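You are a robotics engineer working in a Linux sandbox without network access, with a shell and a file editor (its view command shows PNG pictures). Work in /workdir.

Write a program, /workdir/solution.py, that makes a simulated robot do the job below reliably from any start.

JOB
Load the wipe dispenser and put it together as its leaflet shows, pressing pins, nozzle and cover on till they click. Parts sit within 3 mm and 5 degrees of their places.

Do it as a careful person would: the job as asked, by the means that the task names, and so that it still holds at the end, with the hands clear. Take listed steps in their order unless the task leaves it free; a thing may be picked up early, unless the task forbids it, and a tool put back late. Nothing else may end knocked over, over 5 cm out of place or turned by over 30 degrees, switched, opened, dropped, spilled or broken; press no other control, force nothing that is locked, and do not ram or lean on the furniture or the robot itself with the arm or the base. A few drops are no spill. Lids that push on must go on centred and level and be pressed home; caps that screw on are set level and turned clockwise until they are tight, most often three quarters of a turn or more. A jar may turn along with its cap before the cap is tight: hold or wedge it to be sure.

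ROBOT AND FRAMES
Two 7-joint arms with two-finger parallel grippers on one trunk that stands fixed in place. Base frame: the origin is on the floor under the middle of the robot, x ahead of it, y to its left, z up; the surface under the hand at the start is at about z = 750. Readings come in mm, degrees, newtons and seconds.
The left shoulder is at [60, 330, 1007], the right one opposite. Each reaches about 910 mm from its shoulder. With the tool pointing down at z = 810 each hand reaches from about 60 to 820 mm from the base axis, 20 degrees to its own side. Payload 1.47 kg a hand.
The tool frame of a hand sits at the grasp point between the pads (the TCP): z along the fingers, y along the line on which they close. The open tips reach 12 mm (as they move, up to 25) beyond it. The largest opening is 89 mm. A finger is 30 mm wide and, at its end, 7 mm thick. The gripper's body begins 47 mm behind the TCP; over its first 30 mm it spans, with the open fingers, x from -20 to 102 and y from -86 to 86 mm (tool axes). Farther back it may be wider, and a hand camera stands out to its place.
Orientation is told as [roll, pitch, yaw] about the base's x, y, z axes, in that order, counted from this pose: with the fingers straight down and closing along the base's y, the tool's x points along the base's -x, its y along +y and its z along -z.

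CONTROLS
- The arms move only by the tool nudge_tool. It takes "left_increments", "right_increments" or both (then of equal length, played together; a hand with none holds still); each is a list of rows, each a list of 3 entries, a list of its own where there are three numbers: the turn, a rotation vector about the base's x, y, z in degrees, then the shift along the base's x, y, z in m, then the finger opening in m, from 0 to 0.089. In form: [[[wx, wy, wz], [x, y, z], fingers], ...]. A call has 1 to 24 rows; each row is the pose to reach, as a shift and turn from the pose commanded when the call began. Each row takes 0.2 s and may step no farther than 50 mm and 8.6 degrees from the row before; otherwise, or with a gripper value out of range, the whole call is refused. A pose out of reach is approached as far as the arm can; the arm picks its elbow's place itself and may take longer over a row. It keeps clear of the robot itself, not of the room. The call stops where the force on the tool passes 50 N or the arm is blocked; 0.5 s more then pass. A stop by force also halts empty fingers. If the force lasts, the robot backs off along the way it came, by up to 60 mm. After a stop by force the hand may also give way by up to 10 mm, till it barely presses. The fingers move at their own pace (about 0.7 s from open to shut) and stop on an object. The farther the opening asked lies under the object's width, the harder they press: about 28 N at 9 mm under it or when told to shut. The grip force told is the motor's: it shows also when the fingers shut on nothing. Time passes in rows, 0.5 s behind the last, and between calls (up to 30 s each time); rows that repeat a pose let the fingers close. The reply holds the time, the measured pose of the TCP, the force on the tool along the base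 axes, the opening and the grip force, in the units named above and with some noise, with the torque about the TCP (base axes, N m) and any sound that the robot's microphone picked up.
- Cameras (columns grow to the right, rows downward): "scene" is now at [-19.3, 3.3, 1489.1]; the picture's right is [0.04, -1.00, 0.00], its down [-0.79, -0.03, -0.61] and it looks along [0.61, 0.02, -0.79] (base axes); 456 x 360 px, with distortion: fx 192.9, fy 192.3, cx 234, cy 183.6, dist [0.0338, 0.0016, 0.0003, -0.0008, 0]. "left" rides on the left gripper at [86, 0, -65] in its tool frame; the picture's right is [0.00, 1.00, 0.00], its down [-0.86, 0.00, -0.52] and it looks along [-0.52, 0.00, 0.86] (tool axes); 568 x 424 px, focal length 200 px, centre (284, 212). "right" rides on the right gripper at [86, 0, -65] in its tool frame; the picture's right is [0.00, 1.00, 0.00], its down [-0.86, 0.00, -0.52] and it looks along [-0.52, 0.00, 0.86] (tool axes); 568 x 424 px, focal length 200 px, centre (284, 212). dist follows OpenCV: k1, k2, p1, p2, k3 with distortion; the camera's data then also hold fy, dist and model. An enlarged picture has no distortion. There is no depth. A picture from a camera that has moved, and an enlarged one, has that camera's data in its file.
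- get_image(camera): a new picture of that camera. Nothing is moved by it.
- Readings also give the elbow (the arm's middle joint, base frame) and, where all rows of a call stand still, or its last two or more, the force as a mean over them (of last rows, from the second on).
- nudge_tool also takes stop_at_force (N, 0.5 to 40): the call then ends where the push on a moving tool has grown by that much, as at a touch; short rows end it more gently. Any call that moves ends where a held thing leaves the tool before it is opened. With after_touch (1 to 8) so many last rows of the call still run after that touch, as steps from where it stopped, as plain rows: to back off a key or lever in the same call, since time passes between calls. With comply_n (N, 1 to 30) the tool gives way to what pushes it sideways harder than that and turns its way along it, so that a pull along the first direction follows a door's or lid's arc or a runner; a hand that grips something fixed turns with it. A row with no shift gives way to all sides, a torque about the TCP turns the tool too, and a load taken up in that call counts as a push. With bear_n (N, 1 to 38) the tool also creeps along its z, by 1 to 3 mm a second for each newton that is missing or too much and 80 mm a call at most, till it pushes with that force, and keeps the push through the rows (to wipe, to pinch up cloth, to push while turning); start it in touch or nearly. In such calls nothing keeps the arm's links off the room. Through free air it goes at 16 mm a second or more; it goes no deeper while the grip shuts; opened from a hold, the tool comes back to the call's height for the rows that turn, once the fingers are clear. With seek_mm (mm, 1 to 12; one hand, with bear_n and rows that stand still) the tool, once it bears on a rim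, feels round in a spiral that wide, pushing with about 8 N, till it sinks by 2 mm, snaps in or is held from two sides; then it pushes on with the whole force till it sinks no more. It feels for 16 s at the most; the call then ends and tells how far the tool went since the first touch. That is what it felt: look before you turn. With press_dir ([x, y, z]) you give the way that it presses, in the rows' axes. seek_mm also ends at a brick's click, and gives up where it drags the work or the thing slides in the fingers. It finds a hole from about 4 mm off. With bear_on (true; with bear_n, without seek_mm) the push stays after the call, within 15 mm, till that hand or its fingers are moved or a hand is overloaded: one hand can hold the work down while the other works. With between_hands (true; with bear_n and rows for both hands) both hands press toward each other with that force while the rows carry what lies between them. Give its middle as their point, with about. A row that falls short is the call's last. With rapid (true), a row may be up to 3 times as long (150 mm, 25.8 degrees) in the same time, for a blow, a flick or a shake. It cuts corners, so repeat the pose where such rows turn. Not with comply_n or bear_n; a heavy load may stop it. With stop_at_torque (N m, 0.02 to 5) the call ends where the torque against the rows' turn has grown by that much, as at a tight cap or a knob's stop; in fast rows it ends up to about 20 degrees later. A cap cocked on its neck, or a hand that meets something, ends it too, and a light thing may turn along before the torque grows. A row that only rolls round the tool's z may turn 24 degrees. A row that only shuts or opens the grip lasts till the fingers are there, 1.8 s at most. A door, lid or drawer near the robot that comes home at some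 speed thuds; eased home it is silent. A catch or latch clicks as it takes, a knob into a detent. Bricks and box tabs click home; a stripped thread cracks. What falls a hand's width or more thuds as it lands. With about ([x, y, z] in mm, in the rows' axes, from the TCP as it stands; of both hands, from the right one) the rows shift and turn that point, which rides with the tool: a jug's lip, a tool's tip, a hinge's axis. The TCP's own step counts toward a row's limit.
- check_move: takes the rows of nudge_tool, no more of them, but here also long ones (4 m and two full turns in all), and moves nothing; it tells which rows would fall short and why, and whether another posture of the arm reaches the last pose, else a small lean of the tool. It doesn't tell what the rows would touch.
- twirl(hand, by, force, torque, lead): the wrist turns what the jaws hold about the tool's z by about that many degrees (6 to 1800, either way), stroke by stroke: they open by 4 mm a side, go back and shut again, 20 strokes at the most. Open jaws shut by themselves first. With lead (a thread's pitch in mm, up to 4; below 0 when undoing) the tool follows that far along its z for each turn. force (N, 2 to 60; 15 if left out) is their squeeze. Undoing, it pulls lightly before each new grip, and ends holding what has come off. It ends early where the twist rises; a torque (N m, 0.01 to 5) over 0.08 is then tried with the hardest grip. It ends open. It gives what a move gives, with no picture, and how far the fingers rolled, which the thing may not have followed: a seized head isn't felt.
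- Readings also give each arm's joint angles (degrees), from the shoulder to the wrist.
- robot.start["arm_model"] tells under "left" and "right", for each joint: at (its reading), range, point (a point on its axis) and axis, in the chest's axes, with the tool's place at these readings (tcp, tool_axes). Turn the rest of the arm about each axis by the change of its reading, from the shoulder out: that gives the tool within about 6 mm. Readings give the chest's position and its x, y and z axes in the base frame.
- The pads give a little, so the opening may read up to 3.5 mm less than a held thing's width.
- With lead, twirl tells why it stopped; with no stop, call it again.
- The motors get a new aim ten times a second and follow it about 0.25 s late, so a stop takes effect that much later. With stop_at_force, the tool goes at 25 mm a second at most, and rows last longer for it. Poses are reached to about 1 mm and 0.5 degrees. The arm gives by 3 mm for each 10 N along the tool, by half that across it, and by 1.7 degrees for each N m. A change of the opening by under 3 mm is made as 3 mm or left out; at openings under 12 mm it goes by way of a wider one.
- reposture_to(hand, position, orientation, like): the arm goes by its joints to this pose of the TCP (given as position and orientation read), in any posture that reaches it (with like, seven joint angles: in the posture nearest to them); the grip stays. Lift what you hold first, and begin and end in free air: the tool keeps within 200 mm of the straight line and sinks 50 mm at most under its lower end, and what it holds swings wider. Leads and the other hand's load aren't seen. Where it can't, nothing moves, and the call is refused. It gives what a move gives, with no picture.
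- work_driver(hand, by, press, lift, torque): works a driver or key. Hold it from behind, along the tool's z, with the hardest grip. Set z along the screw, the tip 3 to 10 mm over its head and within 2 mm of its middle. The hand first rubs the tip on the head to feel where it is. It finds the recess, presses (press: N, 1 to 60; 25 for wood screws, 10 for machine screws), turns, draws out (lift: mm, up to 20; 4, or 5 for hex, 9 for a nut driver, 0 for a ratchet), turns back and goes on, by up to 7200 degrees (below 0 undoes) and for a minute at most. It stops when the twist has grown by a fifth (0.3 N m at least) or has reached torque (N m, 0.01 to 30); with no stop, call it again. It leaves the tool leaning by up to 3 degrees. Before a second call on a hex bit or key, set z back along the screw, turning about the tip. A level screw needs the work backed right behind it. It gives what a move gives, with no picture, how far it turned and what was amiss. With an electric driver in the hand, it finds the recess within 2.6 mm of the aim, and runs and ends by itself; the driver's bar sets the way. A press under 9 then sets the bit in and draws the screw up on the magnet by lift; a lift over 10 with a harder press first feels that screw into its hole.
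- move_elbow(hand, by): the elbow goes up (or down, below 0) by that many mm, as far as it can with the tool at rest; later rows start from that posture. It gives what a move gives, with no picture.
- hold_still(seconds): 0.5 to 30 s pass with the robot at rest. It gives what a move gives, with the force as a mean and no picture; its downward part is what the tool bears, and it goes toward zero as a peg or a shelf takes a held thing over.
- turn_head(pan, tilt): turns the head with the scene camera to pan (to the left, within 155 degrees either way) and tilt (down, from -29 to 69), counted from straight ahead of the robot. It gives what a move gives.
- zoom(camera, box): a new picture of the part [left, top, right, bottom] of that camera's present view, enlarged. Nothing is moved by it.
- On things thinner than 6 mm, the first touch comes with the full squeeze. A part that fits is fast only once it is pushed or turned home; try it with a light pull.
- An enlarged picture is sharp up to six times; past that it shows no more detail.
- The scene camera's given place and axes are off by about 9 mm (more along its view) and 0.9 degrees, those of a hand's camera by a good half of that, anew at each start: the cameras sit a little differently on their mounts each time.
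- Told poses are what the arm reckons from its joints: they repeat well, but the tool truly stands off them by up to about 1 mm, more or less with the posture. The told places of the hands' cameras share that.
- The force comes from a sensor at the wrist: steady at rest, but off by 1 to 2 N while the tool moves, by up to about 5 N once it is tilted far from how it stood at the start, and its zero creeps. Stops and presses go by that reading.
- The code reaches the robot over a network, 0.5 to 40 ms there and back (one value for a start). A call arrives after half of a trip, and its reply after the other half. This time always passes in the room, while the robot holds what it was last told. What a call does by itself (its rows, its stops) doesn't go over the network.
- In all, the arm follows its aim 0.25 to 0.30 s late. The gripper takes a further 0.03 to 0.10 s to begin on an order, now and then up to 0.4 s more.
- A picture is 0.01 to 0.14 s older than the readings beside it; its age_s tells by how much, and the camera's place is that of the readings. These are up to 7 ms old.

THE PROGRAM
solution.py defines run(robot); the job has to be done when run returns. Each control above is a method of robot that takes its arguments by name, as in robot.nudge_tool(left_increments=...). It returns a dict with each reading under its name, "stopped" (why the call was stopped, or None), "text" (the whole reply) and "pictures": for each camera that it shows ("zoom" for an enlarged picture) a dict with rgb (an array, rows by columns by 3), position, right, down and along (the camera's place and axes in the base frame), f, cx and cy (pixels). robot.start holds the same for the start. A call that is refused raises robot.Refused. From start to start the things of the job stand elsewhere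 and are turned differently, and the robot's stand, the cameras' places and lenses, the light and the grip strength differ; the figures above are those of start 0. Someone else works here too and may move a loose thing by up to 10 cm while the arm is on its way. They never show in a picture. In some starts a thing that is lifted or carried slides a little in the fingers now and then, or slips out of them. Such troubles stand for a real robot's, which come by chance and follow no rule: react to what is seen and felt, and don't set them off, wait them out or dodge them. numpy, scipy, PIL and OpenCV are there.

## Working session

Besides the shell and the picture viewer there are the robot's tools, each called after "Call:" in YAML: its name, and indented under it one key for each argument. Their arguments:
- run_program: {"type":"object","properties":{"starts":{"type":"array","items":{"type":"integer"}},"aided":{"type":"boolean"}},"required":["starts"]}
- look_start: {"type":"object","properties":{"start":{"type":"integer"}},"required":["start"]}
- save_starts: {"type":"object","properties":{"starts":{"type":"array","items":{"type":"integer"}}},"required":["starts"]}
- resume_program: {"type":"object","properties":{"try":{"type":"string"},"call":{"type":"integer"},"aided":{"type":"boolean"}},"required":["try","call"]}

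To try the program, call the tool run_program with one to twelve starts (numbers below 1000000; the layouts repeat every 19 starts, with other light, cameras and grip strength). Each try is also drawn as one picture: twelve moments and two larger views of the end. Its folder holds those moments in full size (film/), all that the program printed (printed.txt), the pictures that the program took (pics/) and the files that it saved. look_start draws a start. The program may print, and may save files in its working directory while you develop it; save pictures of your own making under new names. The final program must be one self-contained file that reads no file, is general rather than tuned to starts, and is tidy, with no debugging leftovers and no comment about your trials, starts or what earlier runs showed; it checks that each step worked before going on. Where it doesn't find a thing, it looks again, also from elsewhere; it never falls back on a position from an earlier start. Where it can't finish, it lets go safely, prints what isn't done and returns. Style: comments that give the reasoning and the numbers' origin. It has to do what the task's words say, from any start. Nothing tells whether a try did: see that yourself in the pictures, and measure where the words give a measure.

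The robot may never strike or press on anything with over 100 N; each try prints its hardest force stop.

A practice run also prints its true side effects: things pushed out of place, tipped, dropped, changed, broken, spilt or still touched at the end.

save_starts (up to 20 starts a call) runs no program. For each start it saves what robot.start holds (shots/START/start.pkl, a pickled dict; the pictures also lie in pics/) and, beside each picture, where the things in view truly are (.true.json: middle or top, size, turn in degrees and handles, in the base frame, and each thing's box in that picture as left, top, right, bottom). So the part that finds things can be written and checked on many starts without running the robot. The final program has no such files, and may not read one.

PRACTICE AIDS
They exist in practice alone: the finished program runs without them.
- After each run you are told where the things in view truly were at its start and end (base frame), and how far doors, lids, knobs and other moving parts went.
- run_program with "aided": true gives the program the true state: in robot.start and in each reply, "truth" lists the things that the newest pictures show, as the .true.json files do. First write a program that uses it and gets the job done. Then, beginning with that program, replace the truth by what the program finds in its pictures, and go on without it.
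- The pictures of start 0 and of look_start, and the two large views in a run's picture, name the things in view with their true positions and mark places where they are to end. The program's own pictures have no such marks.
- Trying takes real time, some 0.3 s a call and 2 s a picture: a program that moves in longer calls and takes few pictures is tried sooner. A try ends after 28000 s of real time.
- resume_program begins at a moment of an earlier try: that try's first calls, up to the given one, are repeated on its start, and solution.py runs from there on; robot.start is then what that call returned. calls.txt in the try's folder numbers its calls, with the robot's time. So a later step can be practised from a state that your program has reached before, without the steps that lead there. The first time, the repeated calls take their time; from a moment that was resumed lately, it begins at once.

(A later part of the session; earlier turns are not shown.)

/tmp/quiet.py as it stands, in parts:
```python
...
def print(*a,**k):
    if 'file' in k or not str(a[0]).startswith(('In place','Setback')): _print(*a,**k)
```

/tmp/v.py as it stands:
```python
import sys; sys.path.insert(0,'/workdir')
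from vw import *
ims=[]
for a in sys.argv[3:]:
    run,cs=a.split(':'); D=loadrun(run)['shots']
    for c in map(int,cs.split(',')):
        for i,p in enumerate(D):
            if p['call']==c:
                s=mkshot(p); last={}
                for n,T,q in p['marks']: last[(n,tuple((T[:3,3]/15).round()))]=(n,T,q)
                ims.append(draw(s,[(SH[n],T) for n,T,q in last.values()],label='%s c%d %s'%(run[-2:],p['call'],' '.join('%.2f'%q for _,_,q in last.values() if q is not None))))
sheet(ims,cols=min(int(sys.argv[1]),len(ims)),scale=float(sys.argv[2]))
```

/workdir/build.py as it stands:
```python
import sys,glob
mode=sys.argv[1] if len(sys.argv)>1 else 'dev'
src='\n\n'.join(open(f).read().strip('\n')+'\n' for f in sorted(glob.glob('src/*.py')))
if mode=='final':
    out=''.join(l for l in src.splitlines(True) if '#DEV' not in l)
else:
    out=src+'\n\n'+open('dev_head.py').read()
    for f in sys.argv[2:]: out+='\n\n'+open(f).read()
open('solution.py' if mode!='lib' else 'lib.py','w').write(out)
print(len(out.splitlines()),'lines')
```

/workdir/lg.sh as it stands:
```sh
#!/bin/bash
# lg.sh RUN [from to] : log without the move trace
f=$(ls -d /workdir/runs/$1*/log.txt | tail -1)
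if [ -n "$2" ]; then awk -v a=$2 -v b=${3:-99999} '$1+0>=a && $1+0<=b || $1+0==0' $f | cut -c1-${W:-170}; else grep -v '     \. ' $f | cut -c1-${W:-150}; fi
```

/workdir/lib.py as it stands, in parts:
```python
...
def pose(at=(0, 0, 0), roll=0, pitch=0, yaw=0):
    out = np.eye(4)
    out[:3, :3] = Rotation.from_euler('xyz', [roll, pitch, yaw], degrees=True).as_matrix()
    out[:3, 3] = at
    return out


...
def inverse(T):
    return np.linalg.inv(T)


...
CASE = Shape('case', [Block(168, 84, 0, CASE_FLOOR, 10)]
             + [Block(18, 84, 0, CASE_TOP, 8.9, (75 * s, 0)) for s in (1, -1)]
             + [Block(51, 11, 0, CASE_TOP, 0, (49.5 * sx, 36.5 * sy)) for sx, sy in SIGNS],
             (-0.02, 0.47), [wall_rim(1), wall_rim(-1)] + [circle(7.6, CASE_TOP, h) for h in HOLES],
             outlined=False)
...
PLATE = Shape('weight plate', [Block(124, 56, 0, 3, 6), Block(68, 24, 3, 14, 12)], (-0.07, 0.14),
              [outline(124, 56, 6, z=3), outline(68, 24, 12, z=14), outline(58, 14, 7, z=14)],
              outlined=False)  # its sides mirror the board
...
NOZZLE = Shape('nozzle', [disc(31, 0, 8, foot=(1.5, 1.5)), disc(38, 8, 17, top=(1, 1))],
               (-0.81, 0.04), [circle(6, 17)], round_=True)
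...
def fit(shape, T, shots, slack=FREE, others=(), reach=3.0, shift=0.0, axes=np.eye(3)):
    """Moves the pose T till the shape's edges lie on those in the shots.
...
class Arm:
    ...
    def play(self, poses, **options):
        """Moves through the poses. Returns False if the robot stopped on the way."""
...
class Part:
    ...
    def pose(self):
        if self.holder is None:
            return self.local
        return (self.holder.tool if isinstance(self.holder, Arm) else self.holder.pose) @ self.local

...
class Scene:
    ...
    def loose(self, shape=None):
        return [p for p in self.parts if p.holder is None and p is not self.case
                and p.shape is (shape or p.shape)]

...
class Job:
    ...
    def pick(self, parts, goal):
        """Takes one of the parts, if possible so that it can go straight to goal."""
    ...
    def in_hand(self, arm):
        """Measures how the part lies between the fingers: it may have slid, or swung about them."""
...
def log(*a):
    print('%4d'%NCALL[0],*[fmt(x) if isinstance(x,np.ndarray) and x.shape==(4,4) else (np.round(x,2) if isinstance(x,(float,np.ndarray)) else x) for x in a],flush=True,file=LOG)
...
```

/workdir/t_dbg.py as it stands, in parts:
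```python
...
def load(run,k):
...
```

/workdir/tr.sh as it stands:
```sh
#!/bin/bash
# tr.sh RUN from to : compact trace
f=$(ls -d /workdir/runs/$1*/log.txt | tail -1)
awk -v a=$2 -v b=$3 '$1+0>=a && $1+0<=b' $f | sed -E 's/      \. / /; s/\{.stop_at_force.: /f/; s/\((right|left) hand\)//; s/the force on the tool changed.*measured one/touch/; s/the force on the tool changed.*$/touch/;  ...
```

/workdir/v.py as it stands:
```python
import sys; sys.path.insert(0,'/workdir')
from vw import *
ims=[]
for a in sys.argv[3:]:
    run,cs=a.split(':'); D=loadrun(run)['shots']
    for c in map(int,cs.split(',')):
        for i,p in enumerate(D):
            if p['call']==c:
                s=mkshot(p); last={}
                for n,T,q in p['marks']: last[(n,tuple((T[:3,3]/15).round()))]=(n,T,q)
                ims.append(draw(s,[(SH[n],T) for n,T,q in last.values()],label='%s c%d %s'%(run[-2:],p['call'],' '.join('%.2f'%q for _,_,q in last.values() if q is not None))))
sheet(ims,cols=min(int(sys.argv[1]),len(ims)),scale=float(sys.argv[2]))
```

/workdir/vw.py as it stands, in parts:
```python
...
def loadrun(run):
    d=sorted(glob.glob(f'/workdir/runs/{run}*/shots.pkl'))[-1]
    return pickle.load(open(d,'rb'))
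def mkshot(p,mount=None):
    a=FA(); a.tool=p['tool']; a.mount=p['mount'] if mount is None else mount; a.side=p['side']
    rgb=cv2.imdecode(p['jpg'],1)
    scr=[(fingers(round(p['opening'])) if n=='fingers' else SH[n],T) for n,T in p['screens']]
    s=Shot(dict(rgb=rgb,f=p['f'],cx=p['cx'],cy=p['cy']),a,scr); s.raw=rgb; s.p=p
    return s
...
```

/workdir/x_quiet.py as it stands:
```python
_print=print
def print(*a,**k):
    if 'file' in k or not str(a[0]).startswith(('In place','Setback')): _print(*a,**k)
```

View /workdir/pics/m1.png

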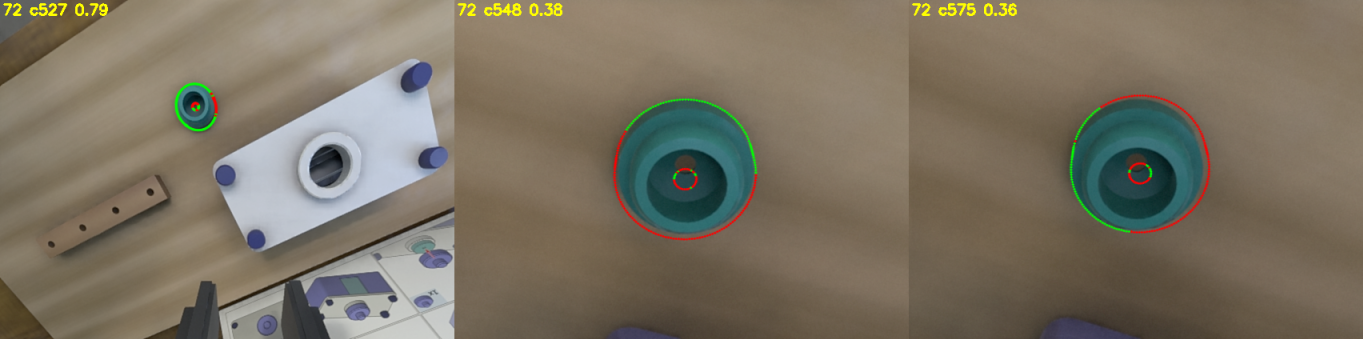

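```bash
cd /workdir; for d in runs/0*/; do f=$d/log.txt; [ -f $f ] || f=$d/printed.txt; s=$(grep -A14 "pick nozzle [lr]\|pick nozzle \[" $f 2>/dev/null | grep gripped | awk '{printf "%s/%s ", $3,$4}'); [ -n "$s" ] && echo -n "$(basename $d | sed 's/_start/_/'): $s| "; done; echo; grep -l "NOZZLE" runs/00*/solution.py runs/01*/solution.py | while read f; do echo $f $(grep -n "38, *[0-9]" $f | grep -v "outline\|disc\|FACES\|stub" | head -2 | cut -c1-150); done | awk '{k=$0; sub(/^[^ ]* /,"",k); if(k!=p) print; p=k}'
```

```text
021_22: 34.3/4.8 | 024_38: 34.5/3.7 | 024_39: 34.3/4.6 | 024_42: 34.4/4.4 | 024_44: 35.3/4.6 | 024_47: 34.7/4.2 | 026_45: 34.6/3.8 | 026_55: 33.9/5.4 34.3/5.4 | 029_59: 34.7/5.1 | 030_88: 34.7/3.5 | 030_94: 34.3/4.6 | 031_76: 36.4/1.3 34.4/4.3 | 031_77: 34.4/4.9 | 031_79: 34.8/5.7 | 031_80: 34.3/3.2 | 031_84: 34.4/4.4 | 031_85: 34.8/3.9 | 031_87: 34.5/3.8 | 031_89: 34.5/2.9 | 031_90: 34.4/5.0 | 031_91: 35.2/4.2 | 031_92: 34.9/4.5 | 036_114: 34.0/4.1 34.4/4.1 | 036_115: 34.6/4.1 | 036_117: 34.4/4.9 | 036_119: 34.7/4.2 | 036_121: 34.0/3.6 34.9/4.6 | 036_124: 33.9/4.3 34.3/4.3 | 036_128: 34.3/5.6 | 036_129: 34.4/3.7 | 036_131: 34.4/4.4 | 042_135: 35.2/4.7 | 042_141: 34.7/4.5 | 043_152: 34.8/4.0 | 043_155: 34.7/3.7 | 043_156: 35.3/4.6 | 043_161: 34.9/4.0 | 043_164: 34.5/3.2 | 043_165: 34.3/5.1 | 043_166: 34.3/3.2 | 043_168: 34.4/4.2 | 043_169: 34.7/5.5 | 043_170: 34.6/3.3 | 044_157: 34.4/5.0 | 046_154: 34.7/4.1 | 047_171: 34.9/3.8 | 047_172: 34.7/4.3 | 047_173: 34.7/4.7 | 047_174: 34.8/4.5 | 047_175: 34.4/3.6 | 047_176: 36.0/0.6 34.8/9.0 34.4/4.2 34.8/5.3 | 047_177: 34.8/4.6 | 047_178: 34.8/5.4 | 047_179: 34.7/3.7 | 047_180: 34.3/4.5 | 047_181: 34.3/3.4 | 047_182: 35.1/4.7 | 
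runs/011_start2/solution.py
runs/012_start2/solution.py
runs/013_start11/solution.py
runs/013_start12/solution.py
runs/013_start14/solution.py
runs/013_start17/solution.py
runs/013_start18/solution.py
runs/013_start5/solution.py
runs/013_start8/solution.py
runs/013_start9/solution.py
runs/014_start3/solution.py 875: COVER: [(48, 48, 24, 12, -0.55, 1, 0.6)], NOZZLE: [(38, 38, 19, 10, -1.5, 1, 0.45)], 991: found = upright(38, 33, 9.5, steep)
runs/015_start7/solution.py 883: COVER: [(48, 48, 24, 12, -0.55, 1, 0.6)], NOZZLE: [(38, 38, 19, 10, -1.5, 1, 0.45)], 999: found = upright(38, 33, 9.5, steep)
runs/017_start7/solution.py 884: COVER: [(48, 48, 24, 12, -0.55, 1, 0.6)], NOZZLE: [(38, 38, 19, 10, -1.5, 1, 0.45)], 1000: found = upright(38, 33, 9.5, steep)
```

```bash
cd /workdir; for r in 047_start171 047_start173 047_start174 047_start178 047_start179 047_start181; do echo $r $(awk '/STATE 11/{f=1} /STATE 12/{f=0} f' runs/$r/log.txt | grep -o " w [0-9.]* [0-9.]*" | sed 's/ w //; s/ /\//' | grep -v "^0.0" | tr '\n' ' '); done; echo PAD; for r in 047_start171 047_start173 047_start174 047_start178 047_start179 047_start181; do echo $r $(awk '/STATE 0/{f=1} /STATE 2/{f=0} f' runs/$r/log.txt | grep -o " w [0-9.]* [0-9.]*" | sed 's/ w //; s/ /\//' | grep -v "/0\.[0-9]" | tr '\n' ' '); done
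```

```text
047_start171 54.0/0.0 54.0/0.0 54.0/0.1 54.0/0.1 34.9/3.8 34.9/4.1 34.9/4.0 34.9/4.2 34.9/4.4 37.9/13.6 37.9/13.4 37.9/12.9 46.3/0.1 46.3/0.0 46.3/0.0
047_start173 54.1/0.0 54.1/0.1 54.1/0.1 54.1/0.1 34.7/4.7 34.7/3.9 34.7/3.5 34.7/4.2 34.7/3.8 38.0/11.9 38.0/12.4 38.0/12.1 46.0/0.2 46.0/0.1
047_start174 53.5/0.2 53.5/0.0 53.5/0.1 53.5/0.0 34.8/4.5 34.3/4.6 34.3/3.9 34.3/4.1 34.3/4.2 37.2/10.3 37.7/11.3 37.7/12.2 46.1/0.0 46.1/0.0 46.1/0.1
047_start178 54.0/0.1 54.0/0.1 54.0/0.0 54.0/0.0 34.8/5.4 34.4/3.1 34.4/3.8 34.4/3.4 34.4/4.1 38.0/18.0 38.0/17.5 38.0/17.5 46.0/0.1 46.0/0.0
047_start179 53.8/0.0 53.8/0.0 53.8/0.1 53.8/0.1 34.7/3.7 34.7/3.5 34.7/4.2 34.7/3.3 34.7/3.4 37.1/11.6 37.1/12.5 37.1/12.5 45.6/0.1 45.6/0.1 45.6/0.0
047_start181 54.1/0.0 54.1/0.1 54.1/0.0 54.1/0.0 34.3/3.4 34.3/3.7 34.3/3.3 34.3/3.2 34.3/3.3 37.7/11.8 37.7/12.1 37.7/11.3 45.5/0.0 45.5/0.0
PAD
047_start171 53.2/5.5 53.2/5.5 53.2/5.2 53.2/5.3 53.2/5.5 53.2/5.3 53.2/5.5 53.2/5.6 53.2/5.8 53.2/5.7 56.0/7.7 56.0/7.4 56.0/7.7 56.0/7.2 56.0/7.1 56.0/7.6 56.0/7.7 56.0/6.9 56.0/7.2
047_start173 53.1/5.5 53.1/5.6 53.1/5.6 53.1/5.5 53.1/5.6 53.1/4.9 53.1/5.3 53.1/6.0 53.1/6.0 55.9/7.5 55.9/7.5 55.9/7.0 55.9/7.3 55.9/7.4 55.9/7.5 55.9/7.3 55.9/7.2 55.9/7.5
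047_start174 53.5/6.1 53.3/6.0 53.3/6.1 53.3/5.3 53.3/5.5 53.3/5.9 53.3/5.9 53.3/5.2 53.3/5.8 55.9/6.5 55.9/7.0 55.9/7.6 55.9/7.3 55.9/7.4 55.9/7.6 55.9/7.3 55.9/6.9 55.9/7.0
047_start178 53.2/7.9 52.8/7.2 52.8/7.1 52.8/7.0 52.8/6.3 52.8/7.1 52.8/7.2 52.8/6.7 52.8/6.9 56.0/10.7 56.0/11.1 56.0/10.6 56.0/10.6 56.0/10.7 56.0/10.7 56.0/10.7 56.0/11.1 56.0/10.5
047_start179 53.0/5.0 52.6/5.4 52.6/5.8 52.6/5.4 52.6/5.9 52.6/5.9 52.6/5.7 52.6/5.3 52.6/5.6 56.2/8.4 56.2/8.5 56.2/7.8 56.2/8.5 56.2/8.7 56.2/8.5 56.2/8.3 56.2/8.6 56.2/8.8
047_start181 53.3/5.6 53.3/5.8 53.3/5.7 53.3/5.5 53.3/5.4 53.3/5.2 53.3/5.6 53.3/5.4 53.3/6.0 55.9/7.4 55.9/7.4 55.9/7.3 55.9/7.6 55.9/7.6 55.9/7.3 55.9/7.6 55.9/7.2 55.9/7.2
```

```bash
cd /workdir; grep "STATE 11" runs/047_start172/log.txt runs/047_start176/log.txt; sed -n 508,513p runs/047_start172/calls.txt | cut -c1-150; cat > /tmp/r.py <<'E'
RESUME=('/workdir/runs/047_start172',11); LAST=12
def hook(job,k):
    arm=job.pick(job.scene.loose(NOZZLE), job.scene.case.pose@job.todo[0][1])
    for s in (31,29,26,22,0):
        arm.order=s; arm.play([arm.aim]*6); arm.play([arm.aim]*6); job.in_hand(arm)
E
python3 build.py dev x_run.py x_quiet.py /tmp/r.py
```

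```text
runs/047_start172/log.txt: 510 STATE 11
runs/047_start176/log.txt: 692 STATE 11
508 769.4 s reposture_to
509 770.6 s nudge_tool
510 770.6 s zoom
511 772.8 s reposture_to
512 774.0 s nudge_tool
513 777.8 s reposture_to
2275 lines
```

Call:
resume_program:
  try: "047_start172"
  call: 510

```text
start 172: the program ran to its end; ended at 875 s after 77 calls; force stops 0; side effects: none; picture: runs/048_start172/film.png
truly, at the start (base frame, mm): moisture pad middle [660.0, 175.0, 775.0], turned -90.0 degrees; wipe refill middle [433.0, 149.0, 770.0], turned -85.0 degrees; wipe refill middle [450.0, 293.0, 770.0], turned 0.0 degrees; weight plate middle [477.0, -46.0, 769.0], turned -122.0 degrees; side window middle [555.0, 326.0, 792.0], turned 0.0 degrees; side window middle [555.0, 286.0, 792.0], turned 0.0 degrees; dispenser lid middle [671.0, -336.0, 773.0], turned -123.0 degrees; corner pin middle [460.0, 62.0, 770.0], turned 73.0 degrees; corner pin middle [442.0, -269.0, 770.0], turned -80.0 degrees; corner pin middle [583.0, -172.0, 770.0], turned 43.0 degrees; corner pin middle [506.0, -424.0, 770.0], turned -115.0 degrees; nozzle middle [403.0, -188.0, 770.0], turned -16.0 degrees; nozzle cover middle [426.0, -391.0, 775.0], turned 32.0 degrees; dispenser case middle [600.0, -40.0, 798.0], turned -90.0 degrees; dispenser parts board middle [555.0, -40.0, 764.0], turned -90.0 degrees; dispenser leaflet middle [821.0, 0.0, 883.0], turned -90.0 degrees
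truly, at the end (base frame, mm): moisture pad middle [601.0, -40.0, 779.0], turned 90.0 degrees; wipe refill middle [601.0, -41.0, 792.0], turned -90.0 degrees; wipe refill middle [601.0, -39.0, 808.0], turned -90.0 degrees; weight plate middle [603.0, -41.0, 823.0], turned 90.0 degrees; side window middle [637.0, -40.0, 804.0], turned -90.0 degrees; side window middle [564.0, -40.0, 804.0], turned -90.0 degrees; dispenser lid middle [600.0, -40.0, 839.0], turned -90.0 degrees; corner pin middle [629.0, 35.0, 838.0], turned 90.0 degrees; corner pin middle [571.0, -115.0, 838.0], turned -100.0 degrees; corner pin middle [571.0, 35.0, 838.0], turned 139.0 degrees; corner pin middle [629.0, -115.0, 838.0], turned -86.0 degrees; nozzle middle [600.0, -40.0, 851.0], turned 18.0 degrees; nozzle cover middle [426.0, -391.0, 775.0], turned 32.0 degrees
truly, parts that move: navy bottle lid turns from 0 (shut) to 150 (open) degrees: -0 at the start, -0 to -0 on the way, -0 at the end
DONE
```

```bash
cd /workdir; W=150 ./tr.sh 048 520 565; python3 - <<'E'
import pickle
print([p['call'] for p in pickle.load(open('/workdir/runs/048_start172/shots.pkl','rb'))['shots']])
E
python3 v.py 3 0.8 048:525,528,531,534,537,544
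```

```text
 520 r 7 f4.0} [403.0 -188.2 796.2 | 0.1 -0.1 -91.4] F [-0.2 0.3 0.7] w 54.1 0.1 
 521 r 4 [403.1 -188.2 796.6 | 0.1 -0.1 -91.4] F [-0.16 0.17 1.36] w 34.4 3.0 
 521 gripped 34.4 3.0 [-0.02 0.26 -0.54]
 522 r 6 [403.2 -188.0 836.3 | 0.1 -0.1 -91.4] F [-0.57 0.09 0.5 ] w 34.4 3.1 
 523 r 6 [403.2 -188.0 836.2 | 0.1 -0.1 -91.4] F [-0.46 0.15 0.37] w 32.8 6.1 
 524 r 6 [403.2 -188.0 836.2 | 0.1 -0.1 -91.4] F [-0.46 0.13 0.37] w 32.8 6.2 
 525 in hand [0.04 0. 0.19] [-0.01 -0.83 -0. ] 0.95
 526 r 6 [403.2 -188.0 836.2 | 0.1 -0.1 -91.4] F [-0.46 0.16 0.33] w 31.2 10.1 
 527 r 6 [403.2 -188.0 836.2 | 0.1 -0.1 -91.4] F [-0.44 0.16 0.35] w 31.2 9.4 
 528 in hand [0.01 0.01 0.43] [-0.01 -0.8 -0. ] 0.93
 529 r 6 [403.2 -188.0 836.1 | 0.1 -0.1 -91.4] F [-0.46 0.16 0.35] w 30.1 12.6 
 530 r 6 [403.2 -188.0 836.2 | 0.1 -0.1 -91.4] F [-0.47 0.17 0.37] w 30.1 13.2 
 531 in hand [-0.03 0.02 0.59] [-0.02 -0.73 -0. ] 0.93
 532 r 6 [403.2 -188.0 836.1 | 0.1 -0.1 -91.4] F [-0.46 0.17 0.36] w 28.5 18.4 
 533 r 6 [403.2 -188.0 836.1 | 0.1 -0.1 -91.4] F [-0.48 0.19 0.37] w 28.5 18.1 
 534 in hand [-0.07 0.05 0.84] [-0.03 -0.64 -0. ] 0.94
 535 r 6 [403.2 -188.0 836.0 | 0.1 -0.1 -91.4] F [-0.5 0.2 0.37] w 27.2 23.4 
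 536 r 6 [403.2 -188.0 836.0 | 0.1 -0.1 -91.4] F [-0.51 0.19 0.37] w 27.2 24.1 
 537 in hand [-0.08 0.04 0.91] [-0.01 -0.58 -0. ] 0.94
 538 r 3 [403.6 -187.8 860.2 | 0.1 -0.1 -91.4] F [-0.68 0. 0.68] w 27.2 24.1 
 539 r 0 reposture [549.9 -113.9 909.1 | -0.5 0.5 -64.6] F [0.9 1.3 0.1] w 0.0 20.5 stopped : the held thing left the tool heard: thud
 539 RETRY the nozzle slipped out of the fingers
 540 r 3 [548.1 -115.6 940.2 | -0.5 0.4 -64.9] F [-0.3 0.2 0.3] w 0.0 20.5 
 541 r 0 reposture [613.8 -143.5 960.3 | 0.1 12.0 -25.0] F [-0.1 0.3 0.6] w 0.0 20.4 
 542 r 3 [613.6 -143.4 960.4 | 0.1 11.9 -25.1] F [-0.08 0.27 0.63] w 0.0 20.6 
 544 in case [4.9 1.2 79.8 | 0.0 0.1 0.0] 0.19
 545 in case [-0.3 2.0 82.1 | 0.4 -0.1 0.0] 0.19
 546 in case [0.8 1.7 84.4 | 0.3 -0.2 0.0] 0.19
 546 spot nozzle [531.7 -123.1 762.0 | 0.0 0.0 -89.9] 0.96
 546 found nozzle [531.7 -123.1 762.0 | 0.0 0.0 -89.9]
 546 pick nozzle left [531.7 -123.1 795.9 | 0.0 -0.0 17.9] 38 54 3
 547 r 0 reposture [349.9 -349.7 1040.4 | -0.0 -0.1 89.8] F [-0.5 0.4 0.7] w 0.0 20.5 
 548 r 3 [350.1 -349.7 1040.6 | -0.0 -0.1 89.8] F [-0.47 0.25 0.5 ] w 0.0 20.1 
 549 l 0 reposture [531.7 -123.8 895.5 | 0.2 -0.0 18.0] F [ 0.5 -0.5 -0.3] w 0.0 22.4 
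 550 l 3 [531.6 -123.7 895.5 | 0.2 -0.0 18.1] F [ 0.52 -0.28 -0.44] w 54.1 0.1 
 551 far [531.9 -122.7 761.6 | -0.0 -0.0 -89.9] 0.97
 552 l 4 [531.3 -122.4 823.9 | -0.2 0.2 17.4] F [ 0.55 -0.58 -0.35] w 54.1 0.1 
 553 near [531.9 -122.5 761.3 | 0.0 0.0 -89.9] 0.98
 554 l 3 [532.0 -122.7 816.0 | 0.2 -0.1 17.4] F [ 0.58 -0.33 -0.54] w 54.1 0.0 
 555 l 7 f4.0} [532.2 -122.8 795.9 | 0.2 0.0 17.4] F [ 0.5 -0.3 -0.4] w 54.1 0.0 
 556 l 4 [532.3 -122.8 796.3 | 0.2 -0.1 17.4] F [ 0.64 -0.42 0.18] w 34.7 4.3 
 556 gripped 34.7 4.3 [-0.38 0.24 -0.24]
 557 l 6 [532.5 -122.3 836.7 | 0.2 -0.1 17.4] F [ 0.45 -0.36 -0.42] w 34.7 3.7 
 558 l 4 [531.9 -122.1 899.9 | 0.2 0.0 17.4] F [ 0.42 -0.22 -0.08] w 34.7 4.2 
 559 l 0 reposture [635.4 -19.2 918.2 | -0.2 -0.0 30.1] F [ 0.4 -0.9 -0.7] w 34.7 4.1 
 560 l 3 [635.2 -19.6 917.8 | -0.1 0.0 30.0] F [ 0.53 -0.38 -0.56] w 34.7 3.7 
 561 in hand [-0.66 0.19 1.04] [-0.09 -1.92 -0. ] 0.96
 562 track [600.2 -39.8 762.1 | 0.0 -0.0 -89.7] 1.0 1
 563 l 4 [600.9 -39.5 895.2 | -0.2 1.6 30.4] F [ 0.64 -0.31 -0.56] w 37.1 11.4 
 564 in hand [ 0.29 0.24 -0.17] [ 0.05 -0.74 0. ] 0.94
 565 track [600.2 -39.9 762.2 | -0.0 -0.1 -89.7] 1.0 2
[516, 518, 525, 528, 531, 534, 537, 543, 544, 545, 546, 551, 553, 561, 562, 564, 565, 570, 584]
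```

View /workdir/pics/m1.png

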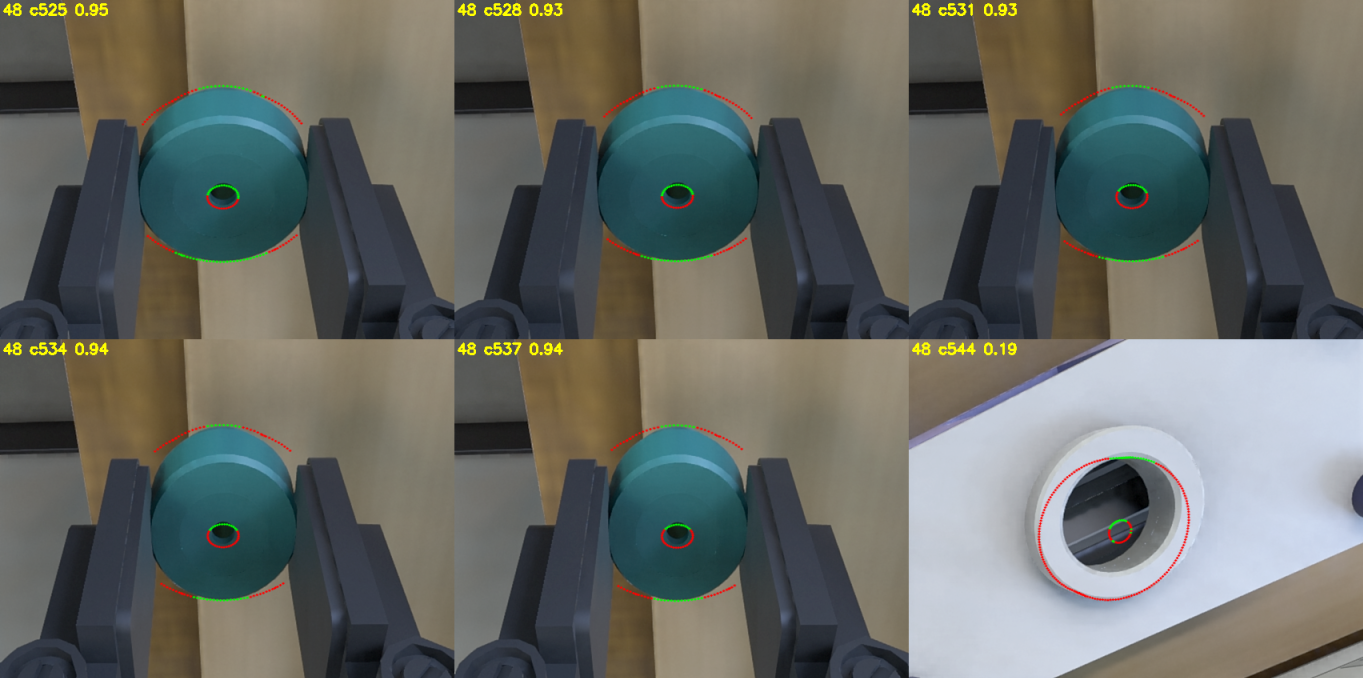

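```bash
cd /workdir; ./lg.sh 047_start171 | awk '/STATE 4/{exit} {print}' | grep -v "spot\|found\|slot" | cut -c1-140; echo; ./lg.sh 047_start172 | awk '/STATE 3/{f=1} /STATE 4/{exit} f' | cut -c1-140
```

```text
  26 calibrated left 6 [599.9 9.5 761.7 | 0.0 0.0 -90.1] 0.1 [-4.2 -2.6 -7.6 | -0.1 -0.0 0.2]
  46 calibrated right 6 [600.1 9.7 759.3 | 0.0 0.0 -90.0] 0.19 [-2.4 1.9 10.1 | 0.0 0.1 0.2]
  46 first sighting [600.3 9.6 760.5 | 0.0 0.0 -90.0] True
  46 STATE -1
  59 STATE 0
  59 pick moisture pad left [660.6 225.7 794.8 | 0.1 -10.0 89.9] 57.0 65.0 0
  62 far [660.0 225.4 768.2 | -0.1 0.1 -90.1] 1.0
  64 near [660.1 225.3 768.5 | -0.1 0.2 -90.1] 1.0
  67 gripped 53.2 5.5 [ 0.2   0.04 -0.77]
  72 in hand [ 0.25 -0.05 -0.53] [-0.16  0.12  0.06] 1.0
  73 track [600.0 9.5 761.4 | -0.0 -0.0 -90.1] 0.99 1
  75 in hand [ 0.27 -0.01 -0.54] [ 0.01  0.17 -0.01] 1.0
  77 aligned (0, 0) [ 0.28 -0.11 -0.32]
  79 lowered moisture pad True -0.68 [0.2 0.3 0.6]
  82 in case [0.5 0.4 11.1 | -0.4 -0.9 179.6] 0.97
  82 STATE 1
  82 pick wipe refill left [567.2 188.5 786.7 | -0.0 -0.0 -111.7] 55.0 71.0 0
  85 far [567.0 189.0 761.3 | 0.0 0.1 68.3] 1.0
  87 near [567.0 189.0 761.6 | 0.0 0.0 68.3] 1.0
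  90 gripped 56.0 7.7 [-0.13 -0.62  0.01]
  95 in hand [ 0.3  -0.09  0.38] [ 0.05 -0.12  0.02] 1.0
  96 track [599.9 9.8 761.4 | 0.0 -0.0 -90.1] 1.0 1
  98 in hand [ 0.26 -0.08  0.37] [ 0.09 -0.06  0.03] 1.0
  99 aligned (0, 0) [ 0.13 -0.01 -0.3 ]
 101 lowered wipe refill True 0.2 [-0.4  0.6 -0.1]
 104 in case [-0.0 0.2 21.8 | 0.0 -0.3 179.8] 0.97
 104 STATE 2
 104 pick wipe refill left [460.8 247.6 786.7 | -0.0 0.0 -89.4] 55.0 71.0 0
 107 far [460.7 248.1 761.2 | 0.0 -0.0 -89.4] 1.0
 109 near [460.7 248.1 761.3 | 0.1 -0.0 -89.4] 1.0
 112 gripped 56.0 8.0 [ 0.12  0.03 -0.08]
 117 in hand [-0.01 -0.09 -0.  ] [ 0.2  -0.1   0.14] 1.0
 118 track [599.8 9.6 761.6 | 0.0 -0.0 -90.1] 1.0 1
 120 in hand [-0.21 -0.06 -0.01] [ 0.   -0.    0.14] 1.0
 121 aligned (0, 0) [-0.04  0.11  0.24]
 122 lowered wipe refill True -0.54 [-0.5  0.5 -0.2]
 125 in case [0.4 0.3 37.7 | -0.0 -0.3 -180.0] 1.0
 125 STATE 3
 125 pick weight plate right [446.6 61.2 790.1 | 0.0 0.0 -80.6] 24 40 0
 130 far [446.7 62.2 759.7 | 0.0 0.1 -80.4] 0.91
 132 near [446.8 61.7 759.3 | 0.0 0.2 -80.4] 0.99
 135 gripped 23.9 27.8 [-0.12  0.35 -0.02]
 140 in hand [0.15 0.33 1.45] [-0.17 -0.23 -0.  ] 0.94
 141 track [600.2 9.7 759.3 | -0.0 -0.0 -90.2] 1.0 1
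 143 in hand [-0.02  0.34  1.27] [-0.07 -0.71 -0.06] 0.94
 144 aligned (0, 0) [0.19 0.06 0.29]
 145 lowered weight plate True -0.39 [-0.6  0.   0.8]
 148 in case [0.2 0.3 53.2 | -0.2 -0.1 0.1] 0.91

 158 STATE 3
 158 pick weight plate left [477.4 -46.8 791.7 | 0.1 -0.0 -122.3] 24 40 0
 161 far [477.3 -45.9 761.5 | -0.0 0.0 58.0] 0.93
 163 near [477.3 -46.0 761.3 | -0.0 0.1 58.0] 0.99
 166 gripped 24.0 28.5 [ 0.21  0.79 -0.25]
 171 in hand [-0.31  0.11  0.56] [ 0.11 -0.01  0.1 ] 0.89
 172 track [600.0 -39.9 761.5 | -0.0 0.0 -89.9] 1.0 1
 174 in hand [-0.48  0.09  0.39] [-0.06 -0.31  0.08] 0.9
 175 aligned (0, 0) [-0.12  0.35 -0.04]
 176 lowered weight plate True 0.34 [ 0.3 -0.4 -0.3]
 179 in case [0.3 -0.0 53.9 | 0.1 -0.1 -179.8] 0.88
```

```bash
cd /workdir; python3 build.py lib; cat > t_c1.py <<'E'
from vw import *
for run in sys.argv[1:]:
    D=loadrun(run)['shots']; out=[]
    for p in D:
        for n,T,q in p['marks'][-1:]:
            if n=='case' and p['call']>140 and q>0.8:
                s=mkshot(p); P,sh=fit(PLATE,T@pose((0,0,54)),[s],(4,4,1,.5,.5,3),[(CASE,T)],shift=4)
                out.append('%d:%s %.2f'%(p['call'],(inverse(T)@P)[:2,3].round(1),sh))
    print(run,*out,sep='\n  ')
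E
python3 t_c1.py 047_start171 047_start172; ./lg.sh 047_start171 | grep "STATE\|track" | sed -n 9,60p | cut -c1-80
```

```text
2222 lines
047_start171
  141:[ 1.1 -0.8] 0.48
  163:[0.1 0.4] 0.95
  166:[0.3 0.3] 0.97
  190:[0.1 0.3] 0.85
  193:[0.2 0. ] 0.83
  215:[0.5 2.9] 0.00
047_start172
  151:[-1.4 -3.2] 0.52
  172:[-1.6 -0.8] 0.42
  193:[0.1 0.1] 0.96
  196:[ 1.1 -0. ] 0.96
  218:[ 0.1 -0.3] 0.85
  221:[ 0.4 -0.2] 0.82
  241:[0.6 3.1] 0.00
 141 track [600.2 9.7 759.3 | -0.0 -0.0 -90.2] 1.0 1
 148 STATE 4
 163 track [600.0 9.5 761.5 | -0.0 -0.0 -90.0] 1.0 1
 166 track [599.9 9.5 761.6 | -0.0 -0.0 -90.0] 0.95 2
 177 STATE 5
 190 track [599.9 9.7 761.6 | -0.0 -0.0 -90.1] 1.0 1
 193 track [599.8 9.7 761.6 | -0.0 0.0 -90.1] 1.0 2
 199 STATE 6
 215 track [600.3 9.6 759.4 | -0.0 -0.0 -90.1] 1.0 1
 222 track [600.0 9.5 759.7 | -0.0 0.0 -90.0] 0.98 1
 223 STATE 7
 237 track [600.4 9.4 759.7 | 0.0 0.1 -90.1] 0.94 1
 240 track [600.2 9.7 759.5 | -0.0 0.2 -90.1] 1.0 2
 282 STATE 8
 298 track [600.1 9.2 761.8 | 0.0 0.0 -90.1] 0.85 1
 301 track [600.5 9.6 761.5 | 0.1 0.1 -90.0] 0.86 2
 344 STATE 9
 375 track [599.7 9.0 761.5 | -0.0 -0.0 -90.1] 1.0 1
 378 track [600.0 9.5 761.8 | -0.0 0.0 -90.0] 1.0 2
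 422 STATE 10
 450 track [600.2 8.8 761.8 | -0.0 -0.0 -90.1] 1.0 1
 453 track [600.3 8.5 761.6 | 0.0 -0.1 -90.0] 1.0 2
 496 STATE 11
 510 track [600.4 9.3 761.7 | -0.0 0.0 -90.0] 0.96 1
 513 track [600.4 9.2 761.6 | -0.1 0.0 -90.1] 1.0 2
 536 STATE 12
 552 track [601.0 9.6 759.4 | 0.0 0.0 -90.1] 0.95 1
 555 track [601.0 9.3 759.4 | 0.0 0.1 -90.1] 0.94 2
 575 STATE 13
```

```bash
cd /workdir; W=150 ./tr.sh 047_start171 163 177;  W=150 ./tr.sh 047_start171 188 199; W=150 ./tr.sh 047_start172 218 227; python3 v.py 3 0.9 047_start171:193,199,215 047_start172:221,227,241
```

```text
 163 track [600.0 9.5 761.5 | -0.0 -0.0 -90.0] 1.0 1
 164 l 4 [635.8 9.2 914.4 | 0.0 0.2 89.9] F [-0.12 0.16 0.01] w 4.1 25.8 
 165 in hand [ 0.02 0. -0.42] [ 0.06 -0. 0.03] 1.0
 166 track [599.9 9.5 761.6 | -0.0 -0.0 -90.0] 0.95 2
 167 l 3 [636.9 9.3 908.3 | 0.0 0.1 89.9] F [-0.03 0.17 0.1 ] w 4.1 26.2 
 168 l 5 [635.9 10.0 907.9 | -0.1 -0.2 89.9] F [-0.21 0.32 -0.42] w 4.1 25.5 
 169 l 5 [636.8 9.4 908.3 | 0.2 -0.1 90.2] F [0.1 0.31 0.03] w 4.1 26.1 
 170 l 5 [636.8 9.2 908.5 | 0.0 -0.0 90.0] F [ 0.09 0.15 -0.02] w 4.1 25.4 
 171 l 5 [636.7 9.4 908.3 | 0.2 -0.1 90.1] F [-0.39 0.26 0.3 ] w 4.1 25.9 
 171 aligned (0, 0) [-0.22 0.07 -0.05]
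 172 l 22 f3} [637.0 9.7 901.5 | 0.2 -0.1 90.1] F [0. 0.4 0.1] w 4.1 25.9 stop 6 : touch
 172 lowered side window True 57.25 [0. 0.4 0.1]
 173 l 22 f5} [636.8 9.9 859.2 | 0.3 -0.1 90.1] F [-1.3 1.7 0.6] w 4.1 25.8 
 174 l 9 f5} [636.7 9.9 843.8 | 0.2 0.0 90.0] F [-0.4 1.3 -0.1] w 4.1 26.0 stop 9 : touch
 174 lowered side window True -0.45 [-0.4 1.3 -0.1]
 175 l 4 [636.8 9.6 843.9 | 0.2 0.0 90.0] F [-0.12 0.44 -0.3 ] w 14.0 0.0 
 176 l 7 [636.3 9.5 913.5 | 0.2 0.0 90.0] F [-0.17 0.4 0.09] w 14.0 0.1 
 177 in case [-0.2 36.8 12.2 | -0.0 0.0 180.0] 0.74
 177 STATE 5
 177 pick side window left [555.3 376.9 831.2 | -0.2 0.1 180.0] 4 20 0
 188 l 3 [563.2 49.2 938.2 | 0.0 -0.0 89.9] F [-0.13 0.19 -0.21] w 4.1 25.9 
 189 in hand [-0.03 -0.05 -0.91] [-0. 0. -0.02] 0.9
 190 track [599.9 9.7 761.6 | -0.0 -0.0 -90.1] 1.0 1
 191 l 4 [563.4 9.1 913.2 | 0.1 -0.0 89.9] F [-0.08 0.01 -0.03] w 4.1 25.9 
 192 in hand [ 0.03 0.02 -0.72] [ 0.04 -0. 0.03] 0.96
 193 track [599.8 9.7 761.6 | -0.0 0.0 -90.1] 1.0 2
 194 l 3 [563.4 9.4 907.4 | 0.0 -0.0 89.9] F [-0.01 0.18 0.03] w 4.1 25.4 
 194 aligned (0, 0) [-0.05 -0.06 0.13]
 195 l 22 f3} [563.3 9.5 864.0 | 0.1 -0.0 89.9] F [-0.3 0.2 0.1] w 4.1 26.1 
 196 l 12 f3} [563.8 9.3 843.2 | 0.0 -0.0 89.9] F [-0.4 0.5 0.7] w 4.1 25.8 stop 12 : touch
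 196 lowered side window True -0.33 [-0.4 0.5 0.7]
 197 l 4 [564.0 9.4 843.6 | 0.0 -0.0 89.9] F [-0.78 0.46 0.95] w 14.0 0.0 
 198 l 7 [563.3 9.3 913.6 | 0.0 -0.0 89.9] F [-0.08 0.26 0.12] w 14.0 0.0 
 199 in case [-0.1 -36.0 11.8 | -0.0 0.0 -179.8] 0.77
 199 STATE 6
 199 pick lid right [664.9 -280.0 797.3 | 0.0 0.0 -52.6] 48 64 0
 218 track [599.9 -39.6 762.2 | 0.0 -0.0 -90.0] 0.99 1
 219 l 4 [563.2 -39.5 915.8 | 0.0 -0.3 90.1] F [ 0.4 -0.38 -0.42] w 4.0 25.7 
 220 in hand [-0. 0. 0.3] [ 0.03 -0. 0.02] 0.96
 221 track [600.1 -39.7 762.0 | 0.0 0.0 -90.0] 1.0 2
 222 l 3 [563.3 -39.8 909.7 | 0.0 -0.3 90.1] F [ 0.12 -0.34 -0.4 ] w 4.0 25.9 
 222 aligned (0, 0) [ 0.17 -0.09 -0.18]
 223 l 22 f3} [563.7 -39.7 865.2 | 0.0 -0.4 90.1] F [ 0.2 -0.3 -0.3] w 4.0 26.1 
 224 l 12 f3} [564.1 -40.4 843.1 | 0.0 -0.3 90.1] F [-0.3 -0.3 2. ] w 4.0 26.1 
 224 lowered side window False -2.42 [-0.3 -0.3 2. ]
 225 l 4 [563.6 -40.6 843.6 | -0.1 -0.2 90.0] F [-0.75 -0.5 2.92] w 13.6 0.1 
 226 l 7 [564.0 -40.1 911.8 | 0.0 -0.3 90.1] F [ 0. -0.16 0.09] w 14.1 0.1 
 227 in case [0.5 -36.2 11.9 | -0.0 0.1 -179.8] 0.97
 227 STATE 6
 227 pick lid right [671.8 -336.8 798.9 | -0.0 0.0 -123.5] 48 64 0
```

View /workdir/pics/m1.png

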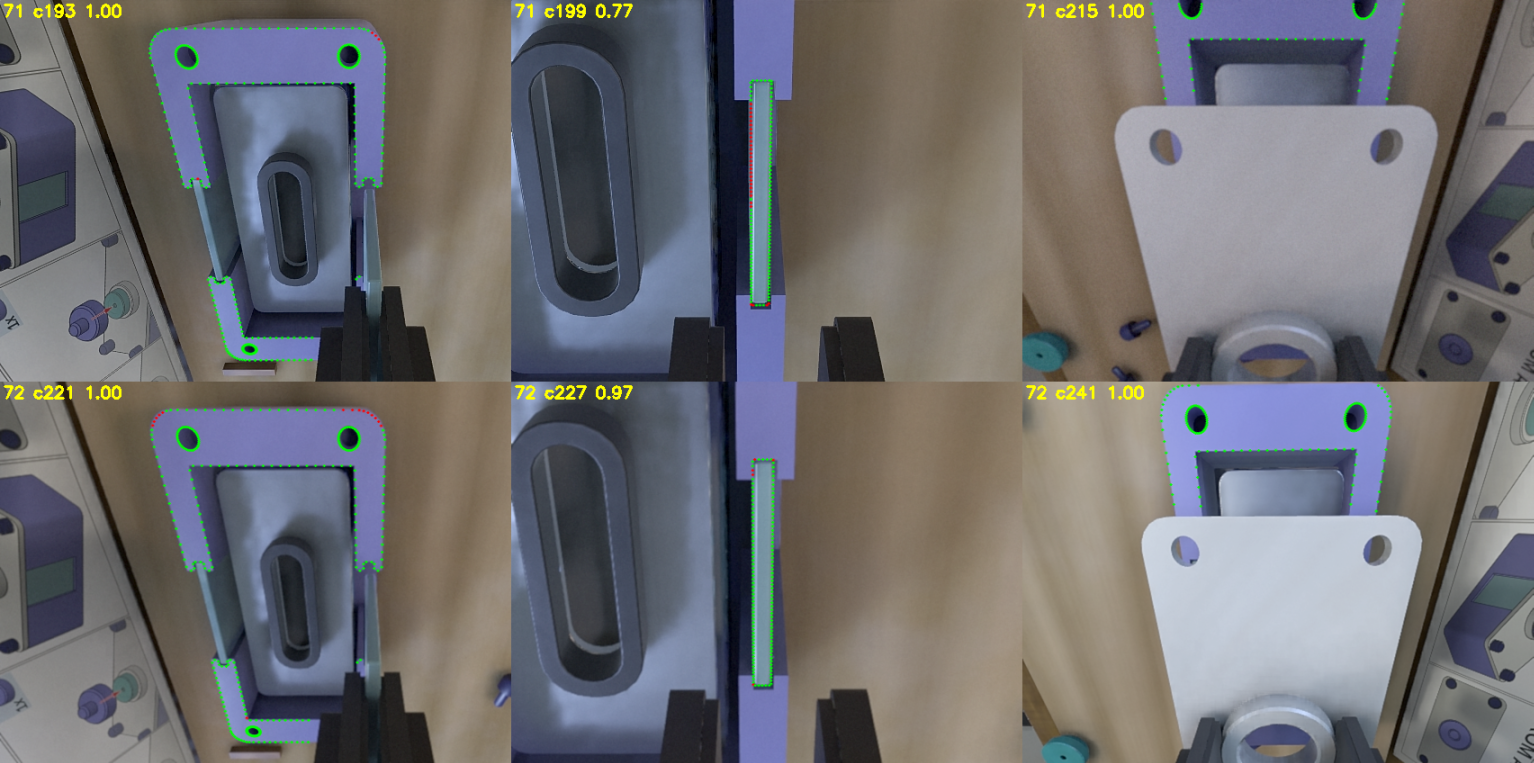

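```bash
cd /workdir; python3 - <<'E'
import glob,re
for d in sorted(glob.glob('runs/0[2-4]*/log.txt')):
    cur=None;out=[];last=None
    for l in open(d):
        m=re.match(r'\s*(\d+) pick (.*?) (left|right)',l)
        if m: cur=m[2]; last=None
        m=re.match(r'\s*(\d+) in hand \[(.*?)\] \[(.*?)\] (.*)',l)
        if m:
            v=[float(x) for x in m[2].split()]; n=sum(x*x for x in v)**.5
            if n>2.6 and (last is None or abs(n-last)>2): out.append('%s %.0f'%(cur.split()[-1],n)); last=n
        if 'RETRY' in l and 'slipped' in l: out.append('*'+cur.split()[-1])
    if out: print(d.split('/')[1].replace('_start','_'),', '.join(out))
E
```

```text
020_7 *pin
021_19 *window
021_21 *window, *window
021_22 *refill, *window
024_39 *refill, *window
024_40 refill 7
024_42 refill 10
024_43 *plate
024_45 *pad, *window, window 3
024_46 *refill
024_48 *pad
026_40 *window, *window
026_45 *window
026_48 *plate, window 9, *window
026_51 *pad, *window
026_52 refill 5, plate 7, *window, *window, window 8, window 3
026_53 *refill, window 9, *window, *window
026_55 pin 3
026_56 *window, *window
027_57 pad 6, *window, *window
027_58 window 6
027_60 *window
027_69 *window
027_73 *refill, plate 4, *window, lid 4
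028_61 *pad
028_66 pad 5
029_59 plate 5, *window
030_88 plate 6, *window
030_94 refill 7
031_76 *nozzle
031_77 plate 6, *window
031_90 *window, *window
031_92 refill 3, plate 4
036_114 *refill, *pin
036_115 plate 4, window 4, window 7, window 10, *pin, cover 4
036_118 refill 4, window 8
036_119 pin 4
036_124 *refill, *pin, *pin
042_141 *window, window 4
043_154 refill 5
043_155 pin 5
043_156 *window, *window, *pin
043_157 pin 4, *refill
043_164 pin 5
046_154 *nozzle
047_171 pin 3
047_172 window 6, *nozzle
047_173 refill 4
047_175 *window
047_176 pad 5, *window, *pin, *nozzle, *nozzle, *nozzle
047_177 refill 6, *lid
047_179 *window, window 3
047_180 *refill, *pin
047_181 refill 6, *pin
047_182 window 5, *lid, *pin
048_172 *nozzle
```

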